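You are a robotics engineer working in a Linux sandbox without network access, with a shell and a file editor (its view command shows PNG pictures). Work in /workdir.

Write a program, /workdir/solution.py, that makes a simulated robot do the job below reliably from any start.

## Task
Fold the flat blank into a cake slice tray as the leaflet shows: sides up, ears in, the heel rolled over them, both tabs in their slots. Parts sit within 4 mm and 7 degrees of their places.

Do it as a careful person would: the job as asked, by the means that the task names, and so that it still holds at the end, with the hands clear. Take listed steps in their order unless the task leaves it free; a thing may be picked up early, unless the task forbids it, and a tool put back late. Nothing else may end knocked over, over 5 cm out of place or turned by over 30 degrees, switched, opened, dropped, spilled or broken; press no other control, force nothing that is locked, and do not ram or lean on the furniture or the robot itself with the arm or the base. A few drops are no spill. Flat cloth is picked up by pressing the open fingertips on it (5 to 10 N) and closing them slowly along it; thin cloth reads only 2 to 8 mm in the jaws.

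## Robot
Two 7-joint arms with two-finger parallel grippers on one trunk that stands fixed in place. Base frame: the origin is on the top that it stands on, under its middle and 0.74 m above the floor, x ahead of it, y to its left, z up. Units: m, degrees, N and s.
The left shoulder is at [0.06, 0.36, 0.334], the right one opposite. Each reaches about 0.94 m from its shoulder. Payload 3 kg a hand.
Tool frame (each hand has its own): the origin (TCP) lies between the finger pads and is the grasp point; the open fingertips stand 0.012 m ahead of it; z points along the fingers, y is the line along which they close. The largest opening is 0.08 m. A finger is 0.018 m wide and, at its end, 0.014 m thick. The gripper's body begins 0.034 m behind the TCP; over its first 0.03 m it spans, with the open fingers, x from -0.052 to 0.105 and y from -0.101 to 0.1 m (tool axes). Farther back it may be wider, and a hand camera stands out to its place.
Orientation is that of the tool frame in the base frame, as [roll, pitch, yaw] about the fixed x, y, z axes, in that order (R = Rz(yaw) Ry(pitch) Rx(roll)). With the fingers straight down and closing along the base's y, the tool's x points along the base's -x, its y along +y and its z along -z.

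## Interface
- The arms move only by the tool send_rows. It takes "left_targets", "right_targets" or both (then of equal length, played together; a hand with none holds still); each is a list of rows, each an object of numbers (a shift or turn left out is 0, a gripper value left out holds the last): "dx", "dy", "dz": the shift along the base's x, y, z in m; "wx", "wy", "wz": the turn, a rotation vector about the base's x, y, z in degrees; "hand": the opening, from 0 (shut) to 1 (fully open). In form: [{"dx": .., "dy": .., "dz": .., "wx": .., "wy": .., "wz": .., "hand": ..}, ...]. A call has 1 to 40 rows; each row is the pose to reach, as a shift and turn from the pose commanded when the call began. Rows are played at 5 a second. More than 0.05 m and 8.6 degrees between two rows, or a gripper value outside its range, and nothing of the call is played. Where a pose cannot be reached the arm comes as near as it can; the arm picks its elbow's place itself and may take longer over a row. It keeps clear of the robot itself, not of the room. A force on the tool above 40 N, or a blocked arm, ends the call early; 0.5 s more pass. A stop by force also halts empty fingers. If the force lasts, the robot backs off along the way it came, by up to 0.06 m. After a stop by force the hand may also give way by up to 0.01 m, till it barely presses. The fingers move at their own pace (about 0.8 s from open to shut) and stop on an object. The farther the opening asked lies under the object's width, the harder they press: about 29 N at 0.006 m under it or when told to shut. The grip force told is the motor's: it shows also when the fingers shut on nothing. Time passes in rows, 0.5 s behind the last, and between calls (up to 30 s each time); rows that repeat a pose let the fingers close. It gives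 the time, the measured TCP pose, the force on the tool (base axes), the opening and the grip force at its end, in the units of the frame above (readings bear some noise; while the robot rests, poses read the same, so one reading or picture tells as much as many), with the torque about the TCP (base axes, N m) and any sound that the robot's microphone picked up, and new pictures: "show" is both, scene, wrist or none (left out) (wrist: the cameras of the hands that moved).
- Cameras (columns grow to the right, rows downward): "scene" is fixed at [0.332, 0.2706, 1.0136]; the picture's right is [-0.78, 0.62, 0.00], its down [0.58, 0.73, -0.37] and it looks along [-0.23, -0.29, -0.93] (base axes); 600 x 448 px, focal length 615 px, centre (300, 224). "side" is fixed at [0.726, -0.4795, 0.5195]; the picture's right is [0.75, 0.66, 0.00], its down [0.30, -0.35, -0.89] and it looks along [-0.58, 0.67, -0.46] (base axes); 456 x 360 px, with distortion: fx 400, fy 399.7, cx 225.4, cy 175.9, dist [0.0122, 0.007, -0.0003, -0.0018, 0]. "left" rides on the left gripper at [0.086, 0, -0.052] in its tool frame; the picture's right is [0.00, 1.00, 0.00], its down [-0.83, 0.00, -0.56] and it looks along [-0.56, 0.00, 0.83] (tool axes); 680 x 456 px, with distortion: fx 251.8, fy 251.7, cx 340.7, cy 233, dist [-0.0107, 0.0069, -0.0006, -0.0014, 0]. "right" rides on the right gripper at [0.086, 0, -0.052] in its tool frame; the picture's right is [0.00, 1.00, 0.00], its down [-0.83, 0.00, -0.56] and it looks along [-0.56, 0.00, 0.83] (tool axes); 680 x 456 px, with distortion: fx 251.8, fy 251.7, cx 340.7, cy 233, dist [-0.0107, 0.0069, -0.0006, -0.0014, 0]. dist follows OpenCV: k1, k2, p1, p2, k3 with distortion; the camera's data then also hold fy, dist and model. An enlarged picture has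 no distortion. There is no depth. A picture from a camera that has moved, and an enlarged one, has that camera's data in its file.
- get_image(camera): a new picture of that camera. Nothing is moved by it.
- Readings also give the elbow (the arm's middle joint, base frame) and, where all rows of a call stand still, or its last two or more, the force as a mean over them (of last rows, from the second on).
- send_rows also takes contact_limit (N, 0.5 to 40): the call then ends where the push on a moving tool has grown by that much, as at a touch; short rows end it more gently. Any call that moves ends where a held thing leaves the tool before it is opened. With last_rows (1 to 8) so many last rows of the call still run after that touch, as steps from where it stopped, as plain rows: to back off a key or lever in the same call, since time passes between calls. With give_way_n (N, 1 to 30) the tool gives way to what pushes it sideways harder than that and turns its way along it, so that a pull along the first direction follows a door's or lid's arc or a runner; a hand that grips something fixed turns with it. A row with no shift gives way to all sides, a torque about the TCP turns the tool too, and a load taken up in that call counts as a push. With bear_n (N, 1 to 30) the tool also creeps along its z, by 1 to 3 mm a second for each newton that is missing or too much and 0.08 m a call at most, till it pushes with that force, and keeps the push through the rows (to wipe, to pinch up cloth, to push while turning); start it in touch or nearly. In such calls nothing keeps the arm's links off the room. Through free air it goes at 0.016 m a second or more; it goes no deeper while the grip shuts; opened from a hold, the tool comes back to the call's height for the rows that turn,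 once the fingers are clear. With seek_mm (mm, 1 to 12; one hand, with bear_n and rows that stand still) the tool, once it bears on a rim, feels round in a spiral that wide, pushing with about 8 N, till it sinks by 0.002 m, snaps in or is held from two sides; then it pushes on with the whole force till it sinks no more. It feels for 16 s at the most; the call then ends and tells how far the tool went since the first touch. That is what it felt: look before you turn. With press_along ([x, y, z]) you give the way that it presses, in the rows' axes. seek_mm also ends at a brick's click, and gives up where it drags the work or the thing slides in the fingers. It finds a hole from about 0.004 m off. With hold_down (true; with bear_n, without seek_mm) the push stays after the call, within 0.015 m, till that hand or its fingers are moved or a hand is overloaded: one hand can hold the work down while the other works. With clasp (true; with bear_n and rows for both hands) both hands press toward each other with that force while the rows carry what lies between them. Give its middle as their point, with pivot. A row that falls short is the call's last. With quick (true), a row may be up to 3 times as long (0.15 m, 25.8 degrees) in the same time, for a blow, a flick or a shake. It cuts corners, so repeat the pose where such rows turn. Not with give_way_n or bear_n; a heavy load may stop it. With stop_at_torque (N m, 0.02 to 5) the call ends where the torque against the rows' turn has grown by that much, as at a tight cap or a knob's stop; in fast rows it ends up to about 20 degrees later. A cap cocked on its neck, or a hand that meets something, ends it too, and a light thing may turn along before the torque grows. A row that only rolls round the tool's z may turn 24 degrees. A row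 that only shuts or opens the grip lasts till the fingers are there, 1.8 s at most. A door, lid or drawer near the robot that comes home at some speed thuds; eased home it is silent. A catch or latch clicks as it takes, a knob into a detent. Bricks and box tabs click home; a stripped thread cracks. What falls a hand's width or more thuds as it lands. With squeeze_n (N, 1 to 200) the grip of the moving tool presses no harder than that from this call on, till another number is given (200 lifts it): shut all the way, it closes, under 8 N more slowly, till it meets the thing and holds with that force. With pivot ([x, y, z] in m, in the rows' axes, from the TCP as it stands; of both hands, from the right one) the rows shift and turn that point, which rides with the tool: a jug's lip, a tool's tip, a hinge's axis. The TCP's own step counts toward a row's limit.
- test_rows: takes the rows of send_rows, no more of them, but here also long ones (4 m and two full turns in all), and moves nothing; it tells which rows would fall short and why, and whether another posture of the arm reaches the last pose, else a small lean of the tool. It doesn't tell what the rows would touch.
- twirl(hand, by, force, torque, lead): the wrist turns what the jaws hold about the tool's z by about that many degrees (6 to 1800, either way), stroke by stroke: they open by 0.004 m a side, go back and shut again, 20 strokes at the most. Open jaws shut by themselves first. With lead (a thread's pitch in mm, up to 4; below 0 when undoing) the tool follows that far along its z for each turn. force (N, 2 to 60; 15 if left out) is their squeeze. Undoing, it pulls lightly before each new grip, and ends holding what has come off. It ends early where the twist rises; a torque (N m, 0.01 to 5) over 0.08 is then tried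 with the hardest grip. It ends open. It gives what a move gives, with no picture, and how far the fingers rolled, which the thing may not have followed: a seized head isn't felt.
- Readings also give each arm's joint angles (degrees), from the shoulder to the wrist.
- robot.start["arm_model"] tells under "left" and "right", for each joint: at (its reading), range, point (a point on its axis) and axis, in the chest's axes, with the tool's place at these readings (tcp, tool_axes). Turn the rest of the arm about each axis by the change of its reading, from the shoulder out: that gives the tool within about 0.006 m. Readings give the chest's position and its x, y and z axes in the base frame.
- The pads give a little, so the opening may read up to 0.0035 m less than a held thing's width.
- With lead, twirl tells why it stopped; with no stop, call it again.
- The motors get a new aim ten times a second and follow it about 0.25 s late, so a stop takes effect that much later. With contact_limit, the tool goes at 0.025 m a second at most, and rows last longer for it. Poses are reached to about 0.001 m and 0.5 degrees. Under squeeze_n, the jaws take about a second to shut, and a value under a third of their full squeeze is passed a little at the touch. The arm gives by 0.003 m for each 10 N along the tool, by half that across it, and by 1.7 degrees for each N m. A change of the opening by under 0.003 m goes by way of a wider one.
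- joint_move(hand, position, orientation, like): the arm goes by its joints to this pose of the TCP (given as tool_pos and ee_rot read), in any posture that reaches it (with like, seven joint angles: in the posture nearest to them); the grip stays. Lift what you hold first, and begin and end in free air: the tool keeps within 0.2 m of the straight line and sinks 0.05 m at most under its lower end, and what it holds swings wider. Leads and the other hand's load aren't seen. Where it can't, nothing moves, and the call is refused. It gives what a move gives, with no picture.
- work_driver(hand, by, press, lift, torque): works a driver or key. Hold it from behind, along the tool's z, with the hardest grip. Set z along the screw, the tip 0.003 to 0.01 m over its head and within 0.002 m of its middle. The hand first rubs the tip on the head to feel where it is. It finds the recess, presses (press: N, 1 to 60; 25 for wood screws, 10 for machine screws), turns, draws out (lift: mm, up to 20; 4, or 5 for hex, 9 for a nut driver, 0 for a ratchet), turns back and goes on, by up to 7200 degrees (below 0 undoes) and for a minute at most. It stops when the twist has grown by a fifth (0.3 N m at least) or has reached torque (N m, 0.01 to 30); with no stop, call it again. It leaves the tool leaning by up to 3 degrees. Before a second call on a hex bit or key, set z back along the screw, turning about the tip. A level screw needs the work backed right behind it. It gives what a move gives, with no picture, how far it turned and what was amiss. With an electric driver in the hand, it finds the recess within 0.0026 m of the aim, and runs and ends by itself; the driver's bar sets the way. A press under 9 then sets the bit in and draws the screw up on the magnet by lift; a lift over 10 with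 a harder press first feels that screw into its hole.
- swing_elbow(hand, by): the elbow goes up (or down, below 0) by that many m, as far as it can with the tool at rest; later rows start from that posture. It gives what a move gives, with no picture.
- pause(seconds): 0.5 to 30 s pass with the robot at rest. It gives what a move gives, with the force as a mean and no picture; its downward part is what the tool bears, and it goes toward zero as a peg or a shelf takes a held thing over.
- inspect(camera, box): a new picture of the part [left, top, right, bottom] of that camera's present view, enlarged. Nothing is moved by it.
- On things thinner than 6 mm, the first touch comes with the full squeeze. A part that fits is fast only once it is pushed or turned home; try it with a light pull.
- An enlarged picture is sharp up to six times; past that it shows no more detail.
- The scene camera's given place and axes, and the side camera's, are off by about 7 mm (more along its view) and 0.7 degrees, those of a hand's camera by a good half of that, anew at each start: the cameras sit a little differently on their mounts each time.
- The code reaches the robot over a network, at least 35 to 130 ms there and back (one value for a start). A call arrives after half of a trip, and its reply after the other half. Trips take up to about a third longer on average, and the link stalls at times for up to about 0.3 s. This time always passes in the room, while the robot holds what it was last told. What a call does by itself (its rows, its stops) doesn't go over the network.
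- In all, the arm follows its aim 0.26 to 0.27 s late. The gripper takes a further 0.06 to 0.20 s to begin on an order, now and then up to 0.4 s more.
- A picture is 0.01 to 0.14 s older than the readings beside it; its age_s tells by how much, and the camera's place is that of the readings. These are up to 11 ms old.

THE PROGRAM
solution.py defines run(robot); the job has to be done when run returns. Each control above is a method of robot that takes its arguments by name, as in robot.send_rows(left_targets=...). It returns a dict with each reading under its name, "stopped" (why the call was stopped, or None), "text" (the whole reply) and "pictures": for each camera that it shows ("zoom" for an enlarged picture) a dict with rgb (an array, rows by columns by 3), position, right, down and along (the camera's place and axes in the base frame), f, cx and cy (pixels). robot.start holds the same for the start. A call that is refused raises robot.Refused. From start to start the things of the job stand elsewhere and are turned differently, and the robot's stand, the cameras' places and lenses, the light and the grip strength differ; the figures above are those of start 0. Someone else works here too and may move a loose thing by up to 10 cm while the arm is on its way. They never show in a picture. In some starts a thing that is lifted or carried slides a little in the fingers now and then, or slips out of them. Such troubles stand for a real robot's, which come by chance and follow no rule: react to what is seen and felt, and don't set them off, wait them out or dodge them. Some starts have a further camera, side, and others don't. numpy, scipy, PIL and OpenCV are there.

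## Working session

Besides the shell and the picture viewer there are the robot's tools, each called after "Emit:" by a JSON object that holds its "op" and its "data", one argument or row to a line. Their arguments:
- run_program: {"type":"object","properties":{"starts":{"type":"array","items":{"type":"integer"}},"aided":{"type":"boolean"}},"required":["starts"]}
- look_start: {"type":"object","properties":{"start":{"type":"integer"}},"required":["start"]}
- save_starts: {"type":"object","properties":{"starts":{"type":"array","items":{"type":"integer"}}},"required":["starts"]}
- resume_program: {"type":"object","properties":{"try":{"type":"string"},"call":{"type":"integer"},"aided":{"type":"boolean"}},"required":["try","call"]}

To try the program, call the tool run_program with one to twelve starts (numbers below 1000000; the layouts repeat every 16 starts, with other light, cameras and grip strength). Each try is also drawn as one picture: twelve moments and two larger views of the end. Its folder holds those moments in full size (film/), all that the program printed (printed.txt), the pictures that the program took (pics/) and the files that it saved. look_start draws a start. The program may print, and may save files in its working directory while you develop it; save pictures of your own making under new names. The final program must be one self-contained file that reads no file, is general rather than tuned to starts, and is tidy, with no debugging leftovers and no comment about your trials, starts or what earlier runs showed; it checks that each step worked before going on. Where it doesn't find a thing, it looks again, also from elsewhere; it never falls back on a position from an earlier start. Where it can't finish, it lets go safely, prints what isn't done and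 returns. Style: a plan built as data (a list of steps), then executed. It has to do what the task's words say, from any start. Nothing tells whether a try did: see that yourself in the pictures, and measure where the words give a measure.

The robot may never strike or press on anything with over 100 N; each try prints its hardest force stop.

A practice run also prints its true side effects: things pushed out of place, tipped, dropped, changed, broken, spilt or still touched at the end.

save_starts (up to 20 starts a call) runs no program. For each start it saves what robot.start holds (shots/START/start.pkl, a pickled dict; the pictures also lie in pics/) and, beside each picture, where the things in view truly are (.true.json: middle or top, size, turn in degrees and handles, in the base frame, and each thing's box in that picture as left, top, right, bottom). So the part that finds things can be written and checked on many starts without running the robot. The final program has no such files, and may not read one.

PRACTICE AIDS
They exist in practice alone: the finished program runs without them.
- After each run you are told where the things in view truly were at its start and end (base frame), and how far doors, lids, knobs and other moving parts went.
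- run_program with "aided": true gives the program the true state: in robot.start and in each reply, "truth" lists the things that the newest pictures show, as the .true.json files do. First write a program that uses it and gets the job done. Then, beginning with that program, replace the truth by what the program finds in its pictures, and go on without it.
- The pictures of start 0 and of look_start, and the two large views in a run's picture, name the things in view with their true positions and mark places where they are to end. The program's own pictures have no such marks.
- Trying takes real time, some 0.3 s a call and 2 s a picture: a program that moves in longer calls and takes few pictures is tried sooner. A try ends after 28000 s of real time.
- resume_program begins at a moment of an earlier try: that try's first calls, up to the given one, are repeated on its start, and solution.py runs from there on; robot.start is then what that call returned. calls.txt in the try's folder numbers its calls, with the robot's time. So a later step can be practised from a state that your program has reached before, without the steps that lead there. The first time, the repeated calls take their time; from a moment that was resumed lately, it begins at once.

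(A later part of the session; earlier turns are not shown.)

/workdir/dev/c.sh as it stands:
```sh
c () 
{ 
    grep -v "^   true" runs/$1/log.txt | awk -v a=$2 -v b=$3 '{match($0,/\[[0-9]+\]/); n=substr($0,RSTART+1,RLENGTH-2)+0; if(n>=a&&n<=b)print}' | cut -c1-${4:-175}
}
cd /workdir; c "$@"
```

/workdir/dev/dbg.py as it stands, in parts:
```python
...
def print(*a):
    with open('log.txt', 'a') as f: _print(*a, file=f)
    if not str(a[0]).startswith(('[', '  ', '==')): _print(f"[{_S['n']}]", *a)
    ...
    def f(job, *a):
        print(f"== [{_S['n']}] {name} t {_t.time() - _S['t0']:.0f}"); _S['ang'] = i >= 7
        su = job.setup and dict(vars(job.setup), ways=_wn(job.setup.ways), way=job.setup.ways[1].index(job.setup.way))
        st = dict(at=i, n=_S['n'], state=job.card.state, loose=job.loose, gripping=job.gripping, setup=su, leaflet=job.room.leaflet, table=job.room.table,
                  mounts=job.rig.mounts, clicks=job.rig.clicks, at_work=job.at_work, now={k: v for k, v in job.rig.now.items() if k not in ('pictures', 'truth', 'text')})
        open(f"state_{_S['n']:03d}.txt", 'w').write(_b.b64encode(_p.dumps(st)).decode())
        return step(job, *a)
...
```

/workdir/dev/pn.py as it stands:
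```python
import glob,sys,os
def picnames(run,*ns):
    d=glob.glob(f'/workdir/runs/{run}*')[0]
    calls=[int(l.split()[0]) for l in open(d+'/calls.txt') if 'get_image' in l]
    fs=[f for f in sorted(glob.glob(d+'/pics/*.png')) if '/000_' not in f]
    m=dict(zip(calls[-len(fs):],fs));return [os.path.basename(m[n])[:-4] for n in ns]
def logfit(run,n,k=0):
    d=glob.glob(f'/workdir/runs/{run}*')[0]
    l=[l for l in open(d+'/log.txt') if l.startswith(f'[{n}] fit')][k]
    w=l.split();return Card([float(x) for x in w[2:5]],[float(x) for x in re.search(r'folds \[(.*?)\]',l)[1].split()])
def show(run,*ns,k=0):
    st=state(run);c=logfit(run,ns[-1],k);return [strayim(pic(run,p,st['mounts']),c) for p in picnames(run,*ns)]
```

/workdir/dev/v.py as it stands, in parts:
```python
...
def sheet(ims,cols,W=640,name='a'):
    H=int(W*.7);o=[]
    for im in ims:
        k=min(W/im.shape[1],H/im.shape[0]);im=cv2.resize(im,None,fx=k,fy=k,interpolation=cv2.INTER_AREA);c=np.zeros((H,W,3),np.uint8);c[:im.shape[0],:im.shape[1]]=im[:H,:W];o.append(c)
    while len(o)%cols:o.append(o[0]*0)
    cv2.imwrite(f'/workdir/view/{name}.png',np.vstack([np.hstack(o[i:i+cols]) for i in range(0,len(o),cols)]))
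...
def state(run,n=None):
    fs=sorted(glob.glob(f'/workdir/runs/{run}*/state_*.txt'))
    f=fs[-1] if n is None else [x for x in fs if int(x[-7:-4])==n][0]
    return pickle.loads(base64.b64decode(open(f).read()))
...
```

```bash
cd /workdir && dev/c.sh 062_start3 120 204 230 | awk '!/ fit /||!s[$1]++'
```

```text
[120] fit 0.2986 -0.2399 130.0 moved [1.258 1.952] -0.2 folds [58 58 0 0 0 0 0] agree 0.53 [ 0 236 240 4 16 0 0 32] stray 0.00 doubt 0.7 0.6 0.1 | err 0.6 0.4 -0.0 true [59 59 0 0 0 0 0]
  [121] send l n4 p 198.3 0.1 20.2 F -0.9 0.2 -0.3 g 80.1/0
  [122] send l n5 p 166.6 -0.0 18.9 F 0.6 -0.1 -0.5 g 80.1/0
  [123] send l n5 p 166.6 -0.1 19.0 F -0.5 0.6 0.2 g 16.2/9
  [124] send l n32 p 316.7 -236.6 19.0 F -0.1 0.3 0.2 g 16.1/9
[124] setup ears of 1: ease 15 merit 5 [ 0.305 -0.009] 100 tip left 90 way 0 [[-15, 20, 39, 162, -79, 13, 21], [138, 29, -78, 154, 58, 34, -2]] t 536
  [125] join r n0 p -145.3 -35.8 97.3 F 0.6 -0.6 -0.1 g 80.0/0 q [18, 7, 27, 149, 134, -6, 11] dq 2
  [126] join r n0 p -94.4 -57.1 88.5 F 0.2 0.3 0.1 g 80.0/0 q [48, 10, 1, 148, 115, 3, 6] dq 1
  [127] join r n0 p -34.1 -51.1 91.3 F -0.2 -0.2 1.0 g 80.0/0 q [79, 11, -25, 148, 92, 12, 8] dq 3
  [128] join r n0 p -29.4 -40.0 86.4 F -0.4 -0.0 1.0 g 80.0/0 q [104, 15, -48, 149, 74, 19, 7] dq 4
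  [129] join r n0 p -60.0 0.3 90.1 F 0.4 0.7 -0.3 g 80.0/0 q [138, 27, -78, 154, 56, 32, 0] dq 2
[131] fit 0.3071 -0.0073 100.6 moved [ 1.617 -2.326] 0.6 folds [90 90 0 0 0 0 0] agree 0.55 [ 0 132 32 108 44 80 8 148] stray 0.01 doubt 0.2 0.3 0.1 | err 0.7 -0.1 0.6 true [90 92 0 0 0 0 0]
  [132] send l n1 p 164.8 0.6 18.6 F 1.9 1.7 10.9 g 16.1/9
  [133] send l n1 p 165.2 0.5 17.3 F 1.6 -0.4 15.4 g 15.6/12
  [134] send l n1 p 165.1 0.3 16.4 F 3.2 0.0 16.3 g 15.5/12
  [135] send l n1 p 165.1 0.5 15.9 F 3.7 -0.6 16.8 g 15.6/11
  [136] send l n1 p 164.9 0.6 15.2 F 2.5 -0.9 16.5 g 15.5/11
  [137] send l n1 p 164.8 0.5 14.3 F 2.8 -0.6 15.5 g 15.0/10
  [138] send l n1 p 164.4 0.5 14.3 F -0.0 -0.1 14.4 g 15.3/11
  [139] send l n1 p 164.2 0.4 14.1 F 3.0 1.1 29.0 g 15.3/10
[141] fit 0.3073 -0.0090 100.5 moved [-1.672 0.114] -0.1 folds [90 90 0 0 0 0 0] agree 0.55 [ 0 160 24 88 44 76 8 148] stray 0.01 doubt 0.2 0.3 0.1 | err 0.9 -0.5 0.5 true [90 92 0 0 0 0 0]
  [142] send r n6 p -65.8 81.9 41.5 F -0.2 -0.1 0.0 g 80.0/0
  [143] send r n39 p -72.9 37.8 42.5 F -0.2 0.0 0.5 g 80.0/0
  [144] send r n2 p -72.0 37.5 89.9 F 0.2 0.1 0.4 g 80.0/0
  [145] send r n2 p -60.3 0.3 89.4 F -0.0 0.9 0.7 g 80.0/0
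[147] fit 0.3107 -0.0091 101.7 moved [-0.728 -3.345] 1.2 folds [90 90 90 0 0 0 0] agree 0.50 [ 0 172 24 0 40 112 8 148] stray 0.00 doubt 0.2 0.3 0.1 | err 0.6 -0.1 -0.3 true [90 92 87 0 0 0 0]
  [148] send l n1 p 167.2 0.5 16.1 F 0.6 -1.1 -0.3 g 15.0/9
  [149] send l n5 p 167.2 0.4 16.0 F -0.2 -0.2 -0.2 g 79.9/0
  [150] send l n1 p 167.1 0.4 19.2 F 0.1 0.7 0.0 g 79.9/0
  [151] send l n2 p 201.8 -0.3 19.2 F 0.7 0.6 -1.1 g 79.9/0
  [152] send l n1 p 202.3 0.2 36.9 F -0.2 -0.1 0.5 g 79.9/0
[154] leaflet [0.408 0.007] 1 score 0.82
[156] fit 0.3104 -0.0146 101.6 moved [-5.358 1.348] -0.2 folds [59 59 17 0 0 0 0] agree 0.54 [ 0 116 112 0 40 112 8 148] stray 0.10 doubt 0.4 0.6 0.2 | err 0.1 0.1 0.6 true [59 59 86 0 0 0 0]
== [156] turn the left ear in t 618
[156] setup ears of 1: ease 6 merit 1 [ 0.31  -0.015] 101 tip left 90 way 0 [[92, 17, -62, 150, -143, -26, 99], [137, 29, -78, 154, 58, 34, -4]] t 618
[156] setup ears of 30133: ease 11 merit 9 [0.305 0.01 ] 100 tip left 90 way 0 [[83, 13, -55, 151, -154, -23, 104], [136, 31, -76, 151, 58, 36, 0]] t 649
[156] leg right way 0/9 steps 3/3 to [0.305 0.01 ] 100 q [16, 43, 54, 117, -49, 46, -181]
  [157] join l n0 p 321.5 -227.7 222.0 F 0.9 -0.2 0.2 g 79.9/0 q [-6, -16, 16, 153, -32, 45, 2] dq 0
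  [158] join l n0 p 349.4 -162.3 458.0 F 0.8 0.5 0.7 g 79.9/0 q [0, -40, 0, 135, 0, 84, 0] dq 0
  [159] join r n0 p 97.1 -6.8 117.2 F 1.0 -0.3 -0.2 g 80.0/0 q [121, 23, -56, 136, 37, 35, -42] dq 3
  [160] join r n0 p 178.2 -0.0 102.6 F 0.8 -0.7 0.5 g 80.0/0 q [83, 25, -15, 119, 10, 44, -107] dq 3
  [161] join r n0 p 203.1 -6.7 88.7 F 0.7 -0.1 -0.1 g 80.0/0 q [43, 32, 27, 112, -23, 48, -160] dq 2
  [162] join r n0 p 199.7 -0.2 90.0 F 1.1 -0.5 -0.5 g 80.0/0 q [16, 42, 54, 117, -49, 47, -181] dq 0
[163] fit 0.3114 -0.0150 101.5 moved [-0.635 -1.06 ] 0.1 folds [59 58 86 0 0 0 0] agree 0.69 [ 0 240 160 100 44 48 4 92] stray 0.00 doubt 0.4 0.5 0.2 | err -0.4 -0.8 0.5 true [59 59 86 0 0 0 0]
  [164] send r n4 p 200.5 1.0 20.4 F -0.5 0.3 0.7 g 80.0/0
  [165] send r n5 p 164.5 -1.9 19.2 F -0.4 -0.0 0.2 g 80.0/0
  [166] send r n5 p 164.5 -1.8 19.0 F -0.3 -0.1 0.3 g 17.8/9
  [167] send r n4 p 190.8 -4.8 19.2 F 0.6 -0.5 -0.6 g 17.8/10
[167] setup ears of 1: ease 11 merit 6 [0.304 0.01 ] 100 tip left 90 way 0 [[83, 13, -55, 151, -154, -23, 104], [2, 7, 46, 156, -14, 20, 51]] t 700
  [168] send r n5 p 164.6 -1.8 19.1 F -0.7 0.0 0.5 g 80.1/0
  [169] send r n2 p 199.8 -0.1 18.4 F 0.0 0.0 0.2 g 80.1/0
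  [170] send r n3 p 198.7 -1.2 91.2 F -0.1 -0.7 -0.4 g 80.1/0
  [171] join r n0 p -60.5 -163.4 261.5 F 0.3 0.5 -0.1 g 80.1/0 q [11, 6, 37, 121, -30, 64, -113] dq 3
  [172] join r n0 p -265.3 -141.6 375.7 F -1.2 -0.3 -0.3 g 80.1/0 q [4, -17, 19, 128, -14, 74, -57] dq 3
  [173] join r n0 p -381.5 -33.1 457.5 F 0.1 -0.4 0.0 g 80.1/0 q [0, -40, 0, 135, 0, 84, 0] dq 0
  [174] join l n0 p 341.8 -214.9 414.4 F -0.2 0.1 0.4 g 79.9/0 q [11, -29, 2, 137, -35, 79, 15] dq 1
  [175] join l n0 p 263.4 -280.3 398.3 F -0.5 0.1 0.7 g 79.9/0 q [24, -18, 2, 139, -69, 73, 31] dq 0
  [176] join l n0 p 53.4 -240.3 400.6 F -0.5 0.1 -1.5 g 79.9/0 q [50, -13, -5, 136, -81, 62, 39] dq 1
  [177] join l n0 p 9.4 -166.4 198.2 F -0.5 0.1 1.0 g 79.9/0 q [57, 0, -20, 144, -117, 19, 71] dq 9
  [178] join l n0 p 200.3 -0.3 90.6 F -0.0 0.3 0.4 g 79.9/0 q [88, 14, -60, 152, -150, -24, 100] dq 6
  [179] join r n0 p -248.2 -114.0 257.4 F 0.8 0.6 -0.6 g 80.1/0 q [3, -16, 21, 145, -7, 53, 26] dq 2
  [180] join r n0 p -59.8 0.1 89.8 F 0.4 -0.1 0.4 g 80.1/0 q [4, 6, 44, 156, -13, 20, 51] dq 2
[182] fit 0.3038 0.0085 98.7 moved [-1.924 0.407] -1.0 folds [59 58 88 0 0 0 0] agree 1.18 [ 0 304 172 156 104 168 12 268] stray 0.00 doubt 0.2 0.2 0.1 | err 0.9 -0.7 -0.3 true [59 59 86 0 0 0 0]
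  [183] send l n4 p 200.0 1.3 18.6 F -0.3 0.6 -0.1 g 79.9/0
  [184] send l n5 p 164.3 -0.7 20.4 F 0.2 -0.5 1.4 g 79.9/0
  [185] send l n5 p 164.3 -0.7 20.4 F -0.1 0.3 0.0 g 17.3/10
  [186] send l n1 p 164.2 -0.7 20.2 F 1.0 0.0 9.4 g 17.3/10
  [187] send l n1 p 163.9 -0.8 19.3 F 0.3 1.9 12.0 g 17.3/9
  [188] send l n1 p 164.9 -0.9 15.7 F 3.6 -0.9 13.4 g 16.8/12
  [189] send l n1 p 164.6 -1.0 15.5 F 1.8 0.8 15.9 g 16.5/11
  [190] send l n1 p 164.4 -1.2 14.6 F 2.5 -0.4 16.4 g 16.5/11
  [191] send l n1 p 164.2 -1.0 14.1 F 2.9 -0.8 19.8 g 16.9/10
[193] fit 0.3032 0.0088 98.0 moved [0.424 0.484] -0.6 folds [90 90 88 0 0 0 0] agree 0.42 [ 0 72 28 0 48 120 8 148] stray 0.01 doubt 0.2 0.3 0.2 | err 0.5 -0.0 0.0 true [92 90 86 0 0 0 0]
  [194] send r n6 p -67.1 82.3 41.6 F 0.2 -0.1 0.1 g 80.1/0
  [195] send r n39 p -72.6 37.2 43.0 F 0.4 -0.4 -0.2 g 80.1/0
  [196] send r n2 p -71.1 37.2 88.4 F 1.8 -0.8 0.5 g 80.1/0
  [197] send r n2 p -61.3 0.0 91.1 F 0.0 0.3 0.4 g 80.1/0
[199] fit 0.3110 0.0093 101.1 moved [-0.619 -7.731] 3.1 folds [90 89 90 0 0 0 0] agree 0.52 [ 0 180 28 0 40 112 8 148] stray 0.01 doubt 0.2 0.4 0.1 | err 0.2 -0.1 0.1 true [91 90 91 0 0 0 0]
  [200] send l n1 p 165.0 -0.2 14.2 F -0.2 0.0 4.8 g 16.2/10
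  [201] send l n5 p 165.0 -0.2 14.4 F 0.1 0.1 -0.2 g 80.0/0
  [202] send l n1 p 165.3 -0.3 18.8 F -0.1 0.4 0.1 g 80.0/0
  [203] send l n2 p 200.7 -2.5 19.3 F 0.2 -0.6 -0.1 g 80.0/0
  [204] send l n3 p 200.5 -0.9 89.6 F -0.0 -0.1 0.3 g 80.0/0
```

```bash
cd /workdir && dev/c.sh 062_start5 190 383 200 | awk '!/ fit /||!s[$1]++'
```

```text
  [190] join l n0 p 200.0 0.0 89.7 F 0.5 -0.5 -0.6 g 79.9/0 q [2, 2, 18, 160, -2, 19, -110] dq 10
  [191] join r n0 p -109.6 53.0 90.8 F 0.0 -0.6 0.1 g 79.9/0 q [11, 17, 59, 146, -16, 38, -54] dq 0
  [192] join r n0 p -90.5 35.4 83.5 F 0.5 -0.2 -0.1 g 79.9/0 q [52, 10, 18, 148, -4, 30, 24] dq 1
  [193] join r n0 p -60.0 0.4 89.6 F -0.4 -0.9 -0.1 g 79.9/0 q [92, 9, -25, 150, 10, 22, 101] dq 2
[195] fit 0.2795 0.0792 48.2 moved [-0.401 -0.139] 0.3 folds [56 55 0 0 0 0 0] agree 1.34 [ 0 244 116 224 208 204 16 328] stray 0.00 doubt 0.2 0.2 0.1 | err -0.5 1.2 0.2 true [56 56 0 0 0 1 0]
  [196] send l n4 p 201.9 -0.6 19.6 F -1.1 -0.3 -0.7 g 79.9/0
  [197] send l n5 p 163.4 0.2 19.4 F -0.5 -0.9 0.0 g 79.9/0
  [198] send l n5 p 163.5 0.2 19.7 F 0.6 -0.5 0.4 g 18.1/8
  [199] send l n1 p 163.8 0.1 19.2 F 1.4 1.5 7.8 g 18.1/8
  [200] send l n1 p 164.0 -1.2 15.8 F 1.3 0.6 5.4 g 17.1/11
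  [201] send l n1 p 164.5 -1.2 14.6 F 1.4 0.6 10.0 g 17.0/10
  [202] send l n1 p 164.4 -1.3 14.4 F 2.1 0.7 16.4 g 16.8/10
  [203] send l n1 p 164.2 -1.4 14.3 F 1.0 3.3 18.9 g 16.8/9
[205] fit 0.2786 0.0799 47.8 moved [-0.045 1.159] -0.4 folds [92 90 0 0 0 0 0] agree 0.52 [ 0 108 32 84 64 76 8 148] stray 0.00 doubt 0.3 0.2 0.1 | err 0.2 1.0 -0.2 true [92 90 0 0 0 1 0]
  [206] send r n6 p -63.1 52.3 84.4 F 0.5 0.0 0.6 g 79.9/0 TEXT ['right hand out of reach, approached as far as the arm can: row 3 (row 3: the arm would meet the other arm; short by 0.009 m and 0.0 de
  [207] send r n1 p -63.0 52.2 85.7 F -0.4 -0.1 -0.1 g 79.9/0 TEXT ['right hand out of reach, approached as far as the arm can: row 1 (row 1: the arm would meet the other arm; short by 0.004 m and 0.0
  [208] send l n1 p 163.3 0.2 14.5 F -0.4 -2.1 2.5 g 16.8/9
  [209] send l n5 p 163.5 0.4 14.6 F 0.2 0.3 2.6 g 79.8/0
  [210] send l n1 p 163.4 0.7 17.7 F -0.3 0.4 0.0 g 79.8/0
  [211] send l n2 p 198.3 1.2 19.9 F -0.4 -0.8 0.3 g 79.8/0
  [212] send l n3 p 197.1 0.2 88.6 F -0.1 0.1 -0.3 g 79.8/0
[214] leaflet [ 0.312 -0.115] -12 score 0.70
[216] fit 0.2782 0.0788 48.1 moved [-1.121 -0.42 ] 0.3 folds [58 56 0 0 0 0 0] agree 1.28 [ 0 276 136 208 164 192 16 288] stray 0.00 doubt 0.5 0.4 0.1 | err -0.3 0.3 0.1 true [58 58 0 0 0 1 0]
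== [216] turn the left ear in t 711
[216] setup ears of 1: ease 17 merit 9 [0.278 0.079] 48 tip left 90 way 0 [[-7, 1, 28, 161, -2, 18, -110], [95, 9, -27, 150, 11, 22, 100]] t 711
[216] setup ears of 30133: ease 17 merit 9 [0.278 0.079] 48 tip left 90 way 0 [[-7, 1, 28, 161, -2, 18, -110], [95, 9, -27, 150, 11, 22, 100]] t 733
  [217] send r n1 p -61.8 53.0 90.1 F 0.6 -0.5 0.1 g 79.9/0
  [218] join l n0 p 199.8 -0.2 89.5 F 0.6 1.2 -0.3 g 79.8/0 q [1, 2, 20, 160, -2, 18, -110] dq 8
  [219] join r n0 p -60.5 0.3 90.3 F -0.4 -0.3 0.2 g 79.9/0 q [91, 9, -24, 150, 9, 22, 101] dq 3
[221] fit 0.2773 0.0799 47.9 moved [0.237 1.367] -0.2 folds [58 56 0 0 0 0 0] agree 1.32 [ 0 244 124 224 188 200 16 328] stray 0.00 doubt 0.2 0.2 0.1 | err -0.1 1.3 -0.1 true [58 58 0 0 0 1 0]
  [222] send l n4 p 200.1 -1.4 19.1 F -0.2 -0.6 0.3 g 79.8/0
  [223] send l n5 p 164.2 1.0 19.5 F -0.1 -0.6 -0.4 g 79.8/0
  [224] send l n5 p 164.2 1.1 19.6 F -0.0 -0.6 0.8 g 16.9/11
  [225] send l n1 p 164.4 0.9 19.3 F 0.3 1.9 8.8 g 16.9/11
  [226] send l n1 p 165.6 0.8 17.0 F 1.8 -0.7 7.7 g 16.6/8
  [227] send l n1 p 165.6 -0.1 14.3 F 1.5 0.3 10.3 g 15.6/11
  [228] send l n1 p 165.5 -0.2 14.2 F 1.5 1.8 12.9 g 15.6/10
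  [229] send l n1 p 165.5 -0.5 14.2 F -0.0 2.3 21.1 g 15.6/11
[231] fit 0.2761 0.0803 47.5 moved [-0.521 1.101] -0.4 folds [92 90 0 0 0 0 0] agree 0.47 [ 0 60 16 84 72 84 8 144] stray 0.01 doubt 0.3 0.2 0.2 | err -0.7 0.4 -0.5 true [92 90 0 0 0 1 0]
  [232] send r n6 p -66.1 82.2 41.2 F -0.5 -0.2 -0.3 g 79.9/0
  [233] send r n39 p -71.8 36.8 42.3 F -0.6 0.4 0.3 g 79.9/0
  [234] send r n2 p -72.6 37.0 90.3 F -0.3 0.6 0.4 g 79.9/0
  [235] send r n2 p -59.1 0.4 90.1 F 0.8 -0.2 -0.2 g 79.9/0
[237] fit 0.2789 0.0783 48.6 moved [ 0.428 -3.347] 1.1 folds [93 90 90 0 0 0 0] agree 0.42 [ 0 96 20 0 52 104 8 144] stray 0.00 doubt 0.3 0.3 0.2 | err 0.6 0.8 -0.4 true [92 90 87 0 0 1 0]
== [237] turn the right ear in t 801
[239] fit 0.2790 0.0782 48.8 moved [-0.017 -0.115] 0.1 folds [93 89 90 0 0 0 0] agree 0.43 [ 0 96 20 0 56 108 8 140] stray 0.01 doubt 0.3 0.3 0.1 | err -0.1 1.7 -0.2 true [92 90 87 0 0 1 0]
  [240] send r n6 p -66.1 -83.2 42.1 F 0.2 -0.9 -0.5 g 79.9/0
  [241] send r n39 p -73.1 -36.8 41.4 F -0.3 0.0 0.3 g 79.9/0
  [242] send r n2 p -72.6 -36.3 89.9 F -0.4 -1.3 -1.0 g 79.9/0
  [243] send r n2 p -59.7 0.1 89.6 F -0.1 1.2 0.2 g 79.9/0
[245] fit 0.2760 0.0803 47.2 moved [-0.381 3.585] -1.5 folds [93 90 90 90 0 0 0] agree 0.39 [ 0 76 20 0 12 124 8 148] stray 0.01 doubt 0.3 0.3 0.2 | err 0.0 0.8 0.2 true [92 90 87 86 0 1 0]
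== [245] raise the heel wall t 833
[245] setup heel of 1: ease 11 merit 10 [0.276 0.08 ] 47 tip left -90 way 1 [[13, 16, 7, 159, -22, 5, -90], [101, -3, -34, 154, -4, 29, -67]] t 833
  [246] join r n0 p -68.9 -1.5 116.9 F -0.3 0.3 -0.4 g 79.9/0 q [89, 2, -22, 152, 2, 25, 17] dq 8
  [247] join r n0 p -80.0 0.4 140.2 F -0.0 -0.7 -0.1 g 79.9/0 q [98, -3, -31, 154, -4, 29, -68] dq 3
[249] fit 0.2771 0.0800 47.4 moved [ 0.467 -1.046] 0.1 folds [93 90 90 90 0 0 0] agree 0.68 [ 0 120 120 52 0 188 12 188] stray 0.01 doubt 0.2 0.3 0.2 | err 0.5 -0.1 -0.6 true [91 90 87 86 0 1 0]
  [250] send l n1 p 165.1 2.2 14.6 F 0.2 0.1 0.4 g 15.3/9
  [251] send l n5 p 165.5 3.2 14.5 F -0.4 0.9 0.0 g 44.3/0
  [252] send l n1 p 165.8 3.2 11.3 F 0.2 1.0 1.0 g 44.3/0
  [253] send l n1 p 165.7 3.3 9.2 F 0.0 0.8 4.4 g 44.3/0
  [254] send l n1 p 165.4 3.1 9.1 F 1.0 1.2 9.6 g 44.3/0
  [255] send l n1 p 165.4 2.8 9.0 F -1.1 2.4 12.6 g 44.6/1
  [256] send l n1 p 165.2 2.6 9.0 F 1.5 2.7 16.4 g 44.6/0
[258] fit 0.2709 0.0774 47.1 moved [-6.029 2.831] -0.3 folds [65 65 89 91 0 0 0] agree 0.79 [ 0 188 120 60 52 156 12 200] stray 0.00 doubt 0.3 0.2 0.1 | err -0.7 0.0 0.1 true [65 65 87 86 0 1 0]
  [259] send r n4 p -143.6 12.4 74.8 F 0.6 -0.9 -0.4 g 0.0/27
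  [260] send r n3 p -142.9 10.6 4.0 F -0.9 -0.1 0.6 g 0.0/26
  [261] send r n1 p -142.8 12.9 1.2 F 0.1 0.2 0.4 g 0.0/26
  [262] send r n1 p -143.1 12.1 0.5 F 0.1 -0.6 0.4 g 0.0/26
  [263] send r n6 bear p -138.9 11.9 0.1 F -3.4 -1.1 1.0 g 0.0/26
  [264] send r n22 bear p -132.9 11.9 28.6 F -4.1 -0.1 0.9 g 0.0/26
  [265] send r n22 bear p -111.3 11.8 53.2 F -2.2 0.0 1.4 g 0.0/26
  [266] send r n4 p -123.2 12.3 57.2 F -1.0 -0.5 0.4 g 0.0/27
  [267] send r n3 p -145.8 11.2 48.7 F -0.5 -1.0 0.2 g 0.0/27
[269] fit 0.2714 0.0769 46.9 moved [-0.085 -0.649] -0.2 folds [64 64 93 91 -1 12 6] agree 0.42 [ 0 64 40 68 0 104 4 144] stray 0.00 doubt 0.2 0.3 0.2 | err 0.7 0.5 -0.1 true [64 64 87 86 0 14 5]
  [270] send r n4 p -145.4 12.5 6.1 F 0.2 -0.1 0.3 g 0.0/26
  [271] send r n40 p -47.1 1.0 78.7 F -1.1 -0.5 0.0 g 13.9/0
  [272] send r n22 p -10.7 -0.8 66.0 F -0.7 0.0 -0.1 g 59.7/0
  [273] send l n1 p 169.5 2.0 14.2 F 1.0 0.8 -0.6 g 43.5/0 STOP stopped in row 1 (left hand): the held thing left the tool; the commanded pose is now the measured one
  [274] send l n1 p 171.9 0.4 21.9 F 0.7 0.1 -0.4 g 43.5/0
  [275] send l n5 p 172.6 0.3 22.1 F -1.1 0.2 0.4 g 15.6/10
  [276] send l n5 p 172.8 0.3 21.8 F 0.3 0.6 -0.3 g 20.2/1
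  [277] send l n1 p 172.4 0.3 19.4 F -0.1 0.0 0.7 g 20.3/1
  [278] send l n1 p 172.9 0.3 15.9 F 1.5 -0.1 0.6 g 20.3/0
  [279] send l n1 p 172.2 0.6 14.2 F 1.4 0.8 5.7 g 20.2/1
  [280] send l n1 p 172.1 0.1 14.0 F -0.0 1.8 15.1 g 20.2/1
  [281] send l n1 p 172.1 0.0 14.0 F 0.8 1.8 15.9 g 20.2/1
  [282] send l n1 p 172.0 -0.5 14.1 F -0.2 1.5 15.9 g 20.2/0
  [283] send l n1 p 172.0 -0.6 14.1 F -0.2 1.1 15.5 g 20.2/0
  [284] send l n1 p 172.2 -0.8 14.1 F -1.1 1.7 19.1 g 20.2/1
[286] fit 0.2755 0.0820 46.9 moved [6.562 0.408] -0.0 folds [ 88 86 106 106 59 81 19] agree 0.63 [ 0 112 300 0 0 172 4 40] stray 0.01 doubt 0.4 0.5 0.1 | err 0.9 0.3 -0.1 true [ 86 86 103 103 59 86 13
== [286] roll the heel over the ears t 958
  [287] send r n3 p -10.1 -0.1 65.1 F -1.1 -0.5 1.3 g 59.7/0
  [288] send r n22 p 16.3 1.2 64.1 F -0.1 -1.8 2.3 g 32.7/0 STOP stopped in row 15 (right hand): the force on the tool passed its limit at 42 N (the readings are from after the stop); the commanded po
  [289] send r n4 p 15.8 1.8 138.4 F -0.7 0.0 1.1 g 32.7/0
  [290] send l n5 p 165.9 -1.0 14.3 F 0.2 0.6 4.0 g 80.1/0
  [291] send l n1 p 165.7 -0.9 15.1 F 0.6 0.3 -0.4 g 80.1/0
  [292] send l n1 p 166.1 0.3 19.6 F 0.8 -0.8 0.2 g 80.1/0
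  [293] send l n2 p 201.6 0.2 19.5 F -0.4 0.1 0.0 g 80.1/0
  [294] send l n3 p 201.2 0.2 91.8 F 0.2 -0.4 0.5 g 80.1/0
[296] leaflet [ 0.589 -0.153] 0 score 0.50
[298] fit 0.2781 0.0802 46.1 moved [ 0.407 -3.076] -0.8 folds [ 57 58 106 106 58 75 17] agree 1.01 [ 0 528 320 20 44 40 0 60] stray 0.02 doubt 0.4 0.5 0.1 | err 1.4 -1.1 0.1 true [58 58 87 86 45 50 7]
== [298] raise the heel wall t 982
[298] setup heel of 1: ease 9 merit 8 [0.278 0.081] 46 tip left -90 way 1 [[-29, 3, 48, 159, -7, 19, -108], [76, -3, -9, 153, -1, 29, -68]] t 982
  [299] join r n0 p 29.9 -121.9 280.3 F 0.0 0.4 0.4 g 32.7/0 q [52, -9, -3, 137, -3, 44, -35] dq 1
  [300] join r n0 p -70.3 -341.3 368.9 F 0.3 -0.5 -0.2 g 32.7/0 q [19, -24, 3, 137, -3, 61, -11] dq 1
  [301] join r n0 p -232.0 -394.3 457.5 F 0.6 -0.2 1.1 g 32.7/0 q [0, -40, 0, 135, 0, 85, 0] dq 0
  [302] join l n0 p 199.5 0.1 90.1 F -0.3 -0.1 -0.2 g 80.1/0 q [-28, 3, 47, 159, -7, 19, -108] dq 1
  [303] join r n0 p -110.6 -290.8 355.5 F -0.6 -0.6 0.5 g 32.7/0 q [19, -26, 4, 138, 4, 75, -17] dq 0
  [304] join r n0 p -36.4 -130.8 260.9 F -0.1 -0.6 0.5 g 32.7/0 q [48, -15, -1, 144, 3, 52, -42] dq 0
  [305] join r n0 p -79.9 0.5 139.7 F 0.2 0.5 -0.6 g 32.7/0 q [74, -3, -7, 153, -1, 29, -68] dq 2
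[307] fit 0.2765 0.0811 45.9 moved [-0.462 1.202] -0.1 folds [ 57 57 105 106 45 44 13] agree 1.17 [ 0 508 224 32 44 156 72 136] stray 0.04 doubt 0.4 0.3 0.1 | err 0.9 0.3 -0.1 true [58 58 87 86 45 50 
  [308] send l n4 p 199.0 0.1 20.4 F 0.6 -0.6 -0.3 g 80.1/0
  [309] send l n5 p 165.9 -0.1 18.9 F -0.4 -0.1 0.4 g 80.1/0
  [310] send l n5 p 165.9 0.4 18.8 F 0.1 -0.2 0.0 g 16.5/7
  [311] send l n5 p 165.9 0.4 18.8 F 0.0 0.0 -0.1 g 44.2/0
  [312] send l n1 p 166.2 0.2 16.1 F 0.1 -0.9 0.5 g 44.2/0
  [313] send l n1 p 166.5 0.0 12.1 F 0.3 -0.5 0.1 g 44.2/0
  [314] send l n1 p 166.6 -0.1 9.1 F 0.7 0.1 -0.1 g 44.2/1
  [315] send l n1 p 166.4 -0.3 8.8 F 2.3 0.1 9.1 g 44.2/0
  [316] send l n1 p 166.3 -0.4 8.7 F -0.2 2.1 13.6 g 44.2/1
[318] fit 0.2750 0.0777 46.2 moved [-3.462 -1.246] 0.3 folds [ 64 65 105 106 45 44 13] agree 0.40 [ 0 196 108 24 48 20 0 0] stray 0.09 doubt 0.8 0.3 0.3 | err 1.7 -0.5 0.2 true [65 65 87 86 19 49 6]
[318] find_card [ 0.273  0.074 47.199] score 0.21
[318] find_card [ 0.264  0.096 39.199] score 0.12
[318] find_card [ 0.272  0.074 46.667] score 0.20
[318] find_card [0.316 0.062 2.   ] score 0.12
  [319] send l n1 p 166.1 -0.2 9.0 F -0.2 -0.2 0.6 g 44.2/1
  [320] send l n5 p 166.1 -0.2 8.9 F 0.1 -0.5 -0.2 g 80.0/0
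  [321] send l n1 p 166.6 -0.4 19.4 F 0.1 -0.4 -0.4 g 80.0/0
  [322] send l n2 p 200.8 -0.4 20.5 F 0.3 -0.4 -0.6 g 80.0/0
  [323] send l n3 p 201.9 0.5 89.9 F 0.4 0.2 -0.9 g 80.0/0
[325] leaflet [ 0.589 -0.153] 0 score 0.50
[327] fit 0.2752 0.0761 46.6 moved [-4.468 -2.502] 0.7 folds [ 58 57 105 106 43 19 -8] agree 0.88 [ 0 508 236 64 44 28 0 0] stray 0.13 doubt 0.6 0.6 0.2 | err 0.7 -1.2 0.6 true [58 58 87 86 19 49 6]
== [327] raise the heel wall t 1049
[327] setup heel of 1: ease 10 merit 10 [0.275 0.076] 46 tip left -90 way 1 [[-28, 2, 48, 160, -6, 18, -108], [76, -3, -9, 154, -1, 29, -69]] t 1049
  [328] join l n0 p 200.1 0.5 90.2 F 0.6 0.3 0.7 g 80.0/0 q [-33, 3, 53, 160, -7, 19, -107] dq 5
  [329] join r n0 p -79.9 0.2 139.7 F 0.5 -0.1 0.3 g 32.7/0 q [74, -3, -7, 154, -1, 29, -69] dq 2
[331] fit 0.2742 0.0768 46.3 moved [-0.188 0.786] -0.1 folds [ 58 57 105 106 20 43 12] agree 1.18 [ 0 508 220 68 52 92 4 240] stray 0.03 doubt 0.4 0.2 0.1 | err 0.5 -0.4 0.3 true [58 58 87 86 19 49 6]
  [332] send l n4 p 199.4 0.0 18.1 F -0.0 -0.7 0.6 g 80.0/0
  [333] send l n5 p 164.6 -1.0 20.3 F -0.3 0.4 -0.2 g 80.0/0
  [334] send l n5 p 164.3 -1.0 20.6 F 0.0 0.3 -0.1 g 17.0/10
  [335] send l n5 p 164.3 -1.0 20.5 F 0.7 0.3 0.5 g 44.3/0
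  [336] send l n1 p 165.1 -0.1 17.4 F 0.5 1.3 -0.3 g 44.5/0
  [337] send l n1 p 164.9 -0.2 14.9 F 0.1 -0.1 0.1 g 44.5/0
  [338] send l n1 p 165.6 -0.5 11.7 F 0.3 -0.4 -0.2 g 44.5/0
  [339] send l n1 p 165.8 -0.6 9.5 F -0.2 0.1 0.8 g 44.5/0
  [340] send l n1 p 165.8 -0.9 9.1 F -1.2 1.4 14.0 g 44.2/0
[342] fit 0.2711 0.0740 46.0 moved [-4.132 0.393] -0.4 folds [ 65 65 105 106 18 44 12] agree 0.70 [ 0 184 124 56 52 108 4 172] stray 0.02 doubt 0.4 0.3 0.2 | err 0.6 -0.7 -0.0 true [65 65 86 85 18 49 
  [343] send r n11 p -143.3 11.4 7.1 F -0.1 -0.3 0.1 g 0.1/30
  [344] send r n40 p -49.2 0.6 78.2 F 0.1 -0.9 0.6 g 14.5/0
  [345] send r n22 p -10.6 -0.7 65.4 F -1.1 -0.4 1.3 g 59.9/0
  [346] send l n1 p 169.7 0.3 17.3 F 1.2 0.3 -0.1 g 44.2/0
  [347] send l n5 p 169.6 0.8 17.3 F 1.2 -0.5 -0.4 g 15.8/8
  [348] send l n5 p 169.7 0.8 17.3 F 0.9 0.2 -1.2 g 20.1/0
  [349] send l n1 p 169.7 -0.5 15.5 F 0.2 -0.4 1.5 g 20.1/1
  [350] send l n1 p 169.4 -0.7 14.4 F 0.8 0.6 6.6 g 20.1/1
  [351] send l n1 p 169.2 -0.9 14.3 F 0.8 2.2 14.6 g 20.1/1
  [352] send l n1 p 169.2 -1.0 14.2 F 1.8 -0.4 18.3 g 20.1/0
[354] fit 0.2746 0.0767 46.3 moved [ 4.366 -0.619] 0.3 folds [ 90 86 106 106 68 77 18] agree 0.61 [ 0 120 284 0 0 172 0 36] stray 0.00 doubt 0.3 0.4 0.1 | err 0.7 0.7 0.3 true [ 88 86 105 104 67 82 12
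== [354] roll the heel over the ears t 1114
  [355] send r n2 p -9.3 0.7 65.7 F -0.1 0.6 0.2 g 59.9/0
  [356] send r n22 p 6.8 -0.0 30.7 F 0.6 -0.3 0.1 g 16.0/2
== [356] press the tabs into their slots t 1124
  [357] send r n1 p 4.8 0.3 33.9 F 5.7 0.5 -0.4 g 16.1/3
  [358] send r n12 p 1.3 -0.5 35.1 F 4.0 0.5 2.7 g 10.8/17
  [359] send r n12 p 0.1 0.2 34.5 F 2.2 -0.1 6.5 g 7.9/15
  [360] send r n12 p 0.1 0.0 33.1 F 1.0 -0.9 6.5 g 6.8/17 TEXT ['heard: click, click']
  [361] send r n5 p -0.1 0.0 33.1 F 0.0 0.4 0.2 g 29.7/0
  [362] send r n2 p -1.5 -0.4 70.8 F 0.0 1.0 -0.5 g 29.7/0
  [363] send r n1 p 3.1 -0.4 73.2 F -0.1 0.3 0.0 g 0.0/31
  [364] send r n1 p 1.9 0.5 63.7 F -0.6 0.3 -0.3 g 0.0/31
  [365] send r n1 p 1.9 0.4 62.2 F -1.0 -0.7 2.8 g 0.0/31
  [366] send r n1 p 2.4 0.4 62.1 F -0.6 -0.1 5.2 g 0.0/30
  [367] send r n1 p 2.6 0.4 62.1 F -1.7 -1.7 6.6 g 0.0/30
  [368] send r n1 p 2.6 0.4 62.1 F -2.3 -0.8 7.2 g 0.0/30
  [369] send r n1 p 3.0 0.4 62.0 F -3.8 -0.9 9.7 g 0.0/30
== [369] let go and see that the tray holds t 1155
  [370] send r n1 p 2.5 0.6 62.3 F -0.4 -0.7 0.7 g 0.0/30
  [371] send r n4 p 2.0 0.0 140.4 F 0.1 -0.5 -0.1 g 0.0/30
  [372] send r n4 p -80.0 -1.3 140.7 F 0.6 -0.1 0.6 g 0.0/30
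[374] fit 0.2735 0.0747 46.2 moved [-2.213 -0.576] -0.1 folds [ 89 87 106 106 92 90 90] agree 0.54 [ 0 200 152 12 0 172 0 0] stray 0.02 doubt 0.4 0.5 0.2 | err -0.7 0.7 0.2 true [ 88 86 107 107 91 87 
  [375] send l n1 p 167.6 1.2 14.7 F 0.1 0.1 0.1 g 20.0/0
  [376] send l n5 p 167.7 0.9 15.8 F -1.2 -0.0 0.1 g 80.0/0
  [377] send l n1 p 167.5 1.4 19.6 F -0.3 0.1 0.2 g 80.0/0
  [378] send l n2 p 201.4 1.3 18.0 F 0.2 0.8 1.3 g 80.0/0
  [379] send l n3 p 200.8 -0.1 91.5 F -0.6 -1.5 -0.4 g 80.0/0
[381] fit 0.2754 0.0768 46.3 moved [2.809 0.03 ] 0.1 folds [ 89 86 108 108 87 90 90] agree 1.00 [ 0 328 336 0 0 236 104 0] stray 0.00 doubt 0.5 0.5 0.2 | err 1.3 -1.2 0.3 true [ 88 86 107 107 91 87 92
  [382] send l n2 p 199.3 0.3 139.9 F -0.3 -1.0 -0.8 g 80.0/0
```

```bash
cd /workdir && grep -B1 "^   true" runs/062_start0/log.txt | grep "^   true" | tail -8; grep "^\[218\]" runs/062_start0/log.txt | cut -c100-260; echo; grep "^   true" runs/062_start5/log.txt | tail -8; echo; grep "^\[147\]" runs/062_start3/log.txt | cut -c1-200;  grep "^\[199\]" runs/062_start3/log.txt | cut -c1-200; grep "^\[285\]\|^\[325\]" runs/062_start1/log.txt | cut -c150-260; cat dev/v.py | head -60; cat dev/study.py | head -50
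```

```text
   true [ 86.3  85.7 107.  106.9  90.7  87.2  92.1]
   true [ 86.3  85.7 107.  106.9  90.7  87.2  92.1]
   true [ 86.3  85.7 107.  106.9  90.7  87.1  92.1]
   true [ 86.3  85.7 107.  106.9  90.7  87.1  92.1]
 [ 0 340 88 0 0 168 4 36] stray 0.00 doubt 0.2 0.4 0.1 | err 0.6 0.5 0.1 true [ 87 86 104 104 66 80 14]

   true [58.1 58.  87.2 86.5 45.4 49.7  6.7]
   true [58.1 58.  87.2 86.5 45.4 49.7  6.7]
   true [58.1 58.  87.2 86.5 45.4 49.7  6.7]
   true [58.1 58.  87.2 86.5 45.4 49.7  6.7]
   true [ 87.5  86.3 107.  106.9  90.6  86.8  92.5]
   true [ 87.5  86.3 107.  106.9  90.6  86.8  92.5]
   true [ 87.5  86.3 107.  106.9  90.6  86.8  92.5]
   true [ 87.5  86.3 107.  106.9  90.6  86.8  92.5]

[147] fit 0.3107 -0.0091 101.7 moved [-0.728 -3.345] 1.2 folds [90 90 90 0 0 0 0] agree 0.50 [ 0 172 24 0 40 112 8 148] stray 0.00 doubt 0.2 0.3 0.1 | err 0.6 -0.1 -0.3 true [90 92 87 0 0 0 0]
[147] fit 0.3106 -0.0091 101.8 moved [-0.696 -3.263] 1.3 folds [91 90 17 0 0 0 0] agree 0.55 [ 0 192 20 32 40 112 8 148] stray 0.00 doubt 0.2 0.3 0.1 | err 0.6 0.1 -0.2 true [90 92 87 0 0 0 0]
[147] fit 0.3107 -0.0091 101.7 moved [-0.7 -3.346] 1.2 folds [90 90 31 0 0 0 0] agree 0.52 [ 0 180 24 4 40 112 8 148] stray 0.00 doubt 0.2 0.3 0.1 | err 0.6 -0.1 -0.3 true [90 92 87 0 0 0 0]
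[147] fit 0.3107 -0.0091 101.7 moved [-0.683 -3.296] 1.2 folds [90 90 60 0 0 0 0] agree 0.52 [ 0 192 20 0 40 112 8 148] stray 0.00 doubt 0.2 0.3 0.1 | err 0.6 -0.0 -0.3 true [90 92 87 0 0 0 0]
[147] fit 0.3107 -0.0091 101.7 moved [-0.728 -3.345] 1.2 folds [90 90 90 0 0 0 0] agree 0.50 [ 0 172 24 0 40 112 8 148] stray 0.00 doubt 0.2 0.3 0.1 | err 0.6 -0.1 -0.3 true [90 92 87 0 0 0 0]
[199] fit 0.3110 0.0093 101.1 moved [-0.619 -7.731] 3.1 folds [90 89 90 0 0 0 0] agree 0.52 [ 0 180 28 0 40 112 8 148] stray 0.01 doubt 0.2 0.4 0.1 | err 0.2 -0.1 0.1 true [91 90 91 0 0 0 0]
[199] fit 0.3111 0.0094 101.1 moved [-0.541 -7.854] 3.0 folds [90 89 14 0 0 0 0] agree 0.54 [ 0 224 28 24 40 72 8 148] stray 0.01 doubt 0.2 0.4 0.1 | err 0.2 -0.3 0.1 true [91 90 91 0 0 0 0]
[199] fit 0.3109 0.0093 101.0 moved [-0.642 -7.674] 3.0 folds [90 89 29 0 0 0 0] agree 0.56 [ 0 220 28 8 40 112 8 148] stray 0.01 doubt 0.2 0.4 0.1 | err 0.1 -0.2 0.0 true [91 90 91 0 0 0 0]
[199] fit 0.3110 0.0093 101.1 moved [-0.619 -7.731] 3.1 folds [90 89 60 0 0 0 0] agree 0.52 [ 0 180 28 0 40 112 8 148] stray 0.01 doubt 0.2 0.4 0.1 | err 0.2 -0.1 0.1 true [91 90 91 0 0 0 0]
[199] fit 0.3110 0.0093 101.1 moved [-0.619 -7.731] 3.1 folds [90 89 90 0 0 0 0] agree 0.52 [ 0 180 28 0 40 112 8 148] stray 0.01 doubt 0.2 0.4 0.1 | err 0.2 -0.1 0.1 true [91 90 91 0 0 0 0]
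 0.2 | err -1.6 -1.1 -0.6 true [ 87 86 104 103 60 86 16]
6 0.2 | err -2.1 -1.0 0.4 true [ 88 86 104 103 62 83 15]
exec(open('/workdir/dev/study.py').read());exec(open('/workdir/src/c_card.py').read());exec(open('/workdir/src/d_vision.py').read())
import glob
def load(f):
    f=f.replace('.png','');p=json.load(open(f+'.json'));p['rgb']=cv2.imread(f+'.png')[:,:,::-1].copy();return p
def draw(view,card,k=1):
    im=cv2.resize(view.rgb[:,:,::-1].astype(np.uint8),None,fx=k,fy=k,interpolation=cv2.INTER_CUBIC)
    panel,P,n=view.silhouette(card)
    if len(P):
        px=view.project(moved(card.panels()[panel],P[:,None])[:,0]);off=view.edges(px,n,4)
        for p,o in zip(px,off): cv2.circle(im,tuple(np.int32((p+.5)*k*16-8)),20,(0,255,255) if abs(o)<1.5 else (0,0,255),-1,cv2.LINE_AA,4)
    return im
def sheet(ims,cols,W=640,name='a'):
    H=int(W*.7);o=[]
    for im in ims:
        k=min(W/im.shape[1],H/im.shape[0]);im=cv2.resize(im,None,fx=k,fy=k,interpolation=cv2.INTER_AREA);c=np.zeros((H,W,3),np.uint8);c[:im.shape[0],:im.shape[1]]=im[:H,:W];o.append(c)
    while len(o)%cols:o.append(o[0]*0)
    cv2.imwrite(f'/workdir/view/{name}.png',np.vstack([np.hstack(o[i:i+cols]) for i in range(0,len(o),cols)]))
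import pickle,base64
def state(run,n=None):
    fs=sorted(glob.glob(f'/workdir/runs/{run}*/state_*.txt'))
    f=fs[-1] if n is None else [x for x in fs if int(x[-7:-4])==n][0]
    return pickle.loads(base64.b64decode(open(f).read()))
def pic(run,name,mounts):
    f=glob.glob(f'/workdir/runs/{run}*/pics/{name}*.png')[0];return View(load(f),mounts[f.split('_')[-1][:-4]])
def strayim(v,c):
    im=draw(v,c);depth=cv2.distanceTransform(v.cover(c)[2::4,2::4].copy(),cv2.DIST_L2,3);band=(depth>3.5)&(depth<7)
    im[band&(v.green>.85)]=(255,0,255);return im
exec(open('/workdir/dev/pn.py').read())
import os
os.environ['OMP_NUM_THREADS']=os.environ['OPENBLAS_NUM_THREADS']='1'
exec(open('/workdir/src/a_geometry.py').read());exec(open('/workdir/src/b_arm.py').read())
import pickle,time,json,sys
np.set_printoptions(precision=3,suppress=True,linewidth=200)
def start(n): return pickle.load(open(f'/workdir/shots/{n}/start.pkl','rb'))
BEHIND={0:(-.11,-.03,174,.36),8:(-.07,0.01,180,.41),10:(-.10,.05,176,.355),15:(-.065,.04,179,.36)}
REAR={2:-.155,5:-.105,14:-.12,9:-.08}
def truth(n):
    th=json.load(open(f'/workdir/shots/{n}/pics/000_scene.true.json'))['things']
    t=th[0];B=flat(*t['centre'][:2],t['yaw']+90)@pose([-.0875,0,0])
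    if n in BEHIND: x,y,a,e=BEHIND[n];return B,flat(x,y,a),(-.3,e)
    t=[t for t in th if t['name']=='leaflet'][0]
    return B,flat(*t['centre'][:2],t['yaw']+90)@pose([-.0965,0,0]),(REAR.get(n,-.055),.55)
def world(n):
    S=start(n);A={h:Arm(S['arm_model'][h],np.array(S['chest position']),h) for h in HANDS};B,L,tb=truth(n)
    r=Room(A);r.leaflet=L;r.table=list(tb);return A,r,B
TIP=.0122;HA=17.3
def hand(u,v,z,facing,roll=0):
    """facing: bearing of the camera side"""
    R=rot(Z,facing)@rot(X,180+roll);return pose(np.array([u,v,z])-R[:,2]*TIP,R)
def tracks(room,h,G,keys,need=.004,lim=3):
    arm=room.arms[h];T=G[:,None]@np.array(keys)[None]
    ok=np.flatnonzero(room.clear(placed(T,HAND)).min(1)>need)
    if not len(ok): return np.zeros(0,int),np.zeros((0,len(keys),7)),np.zeros(0)
    own,q=arm.postures(T[ok,0]);own=ok[own];Q=np.zeros((len(q),0,7));score=np.full(len(q),1.)
    for k in range(len(keys)):
        p,there=arm.solve(q,T[own,k]);m=arm.margin(p);good=there&(m>lim)&(np.abs(p-q).max(1)<1.2)
        own,q,Q,score,m=own[good],p[good],Q[good],score[good],m[good]
        c=room.clear(arm.spheres(q),h) if len(q) else np.zeros(0);good=c>need
        score=np.minimum(score,np.minimum(c,m/600))
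        own,q,Q,score=own[good],q[good],np.concatenate([Q,q[:,None]],1)[good],score[good]
    return own,Q,score
def best(own,score,n):
    b=np.zeros(n);np.maximum.at(b,own,score);return b
```

```bash
cd /workdir && cat dev/pn.py; cat > /tmp/a.py <<'E'
exec(open('/workdir/dev/v.py').read())
st=state('062_start3',156)
import glob
fs=sorted(glob.glob('/workdir/runs/062_start3/pics/*.png'))
print([f.split('/')[-1] for f in fs][-22:])
E
python3 /tmp/a.py; grep -n "get_image" runs/062_start3/calls.txt | tail -22
```

```text
import glob,sys,os
def picnames(run,*ns):
    d=glob.glob(f'/workdir/runs/{run}*')[0]
    calls=[int(l.split()[0]) for l in open(d+'/calls.txt') if 'get_image' in l]
    fs=[f for f in sorted(glob.glob(d+'/pics/*.png')) if '/000_' not in f]
    m=dict(zip(calls[-len(fs):],fs));return [os.path.basename(m[n])[:-4] for n in ns]
def logfit(run,n,k=0):
    d=glob.glob(f'/workdir/runs/{run}*')[0]
    l=[l for l in open(d+'/log.txt') if l.startswith(f'[{n}] fit')][k]
    w=l.split();return Card([float(x) for x in w[2:5]],[float(x) for x in re.search(r'folds \[(.*?)\]',l)[1].split()])
def show(run,*ns,k=0):
    st=state(run);c=logfit(run,ns[-1],k);return [strayim(pic(run,p,st['mounts']),c) for p in picnames(run,*ns)]
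['129_left.png', '130_right.png', '139_right.png', '140_left.png', '144_left.png', '155_right.png', '156_left.png', '166_right.png', '167_left.png', '173_right.png', '174_left.png', '180_scene.png', '181_side.png', '182_left.png', '183_right.png', '191_right.png', '211_right.png', '212_left.png', '223_right.png', '224_left.png', '229_right.png', '230_left.png']
108:108 205.6 s get_image
109:109 205.7 s get_image
116:116 223.2 s get_image
117:117 223.3 s get_image
120:120 256.4 s get_image
130:130 282.3 s get_image
131:131 282.4 s get_image
140:140 289.2 s get_image
141:141 289.3 s get_image
146:146 302.0 s get_image
147:147 302.1 s get_image
153:153 309.5 s get_image
154:154 309.6 s get_image
155:155 310.2 s get_image
156:156 310.3 s get_image
163:163 353.9 s get_image
181:181 389.8 s get_image
182:182 389.9 s get_image
192:192 402.9 s get_image
193:193 403.1 s get_image
198:198 415.7 s get_image
199:199 415.8 s get_image
```

```bash
cd /workdir && cat > /tmp/a.py <<'E'
exec(open('/workdir/dev/v.py').read())
a=show('062_start3',146,147,k=1);b=show('062_start3',146,147,k=0)
sheet(a+b,2,680)
E
python3 /tmp/a.py
```

```text
(no output)
```

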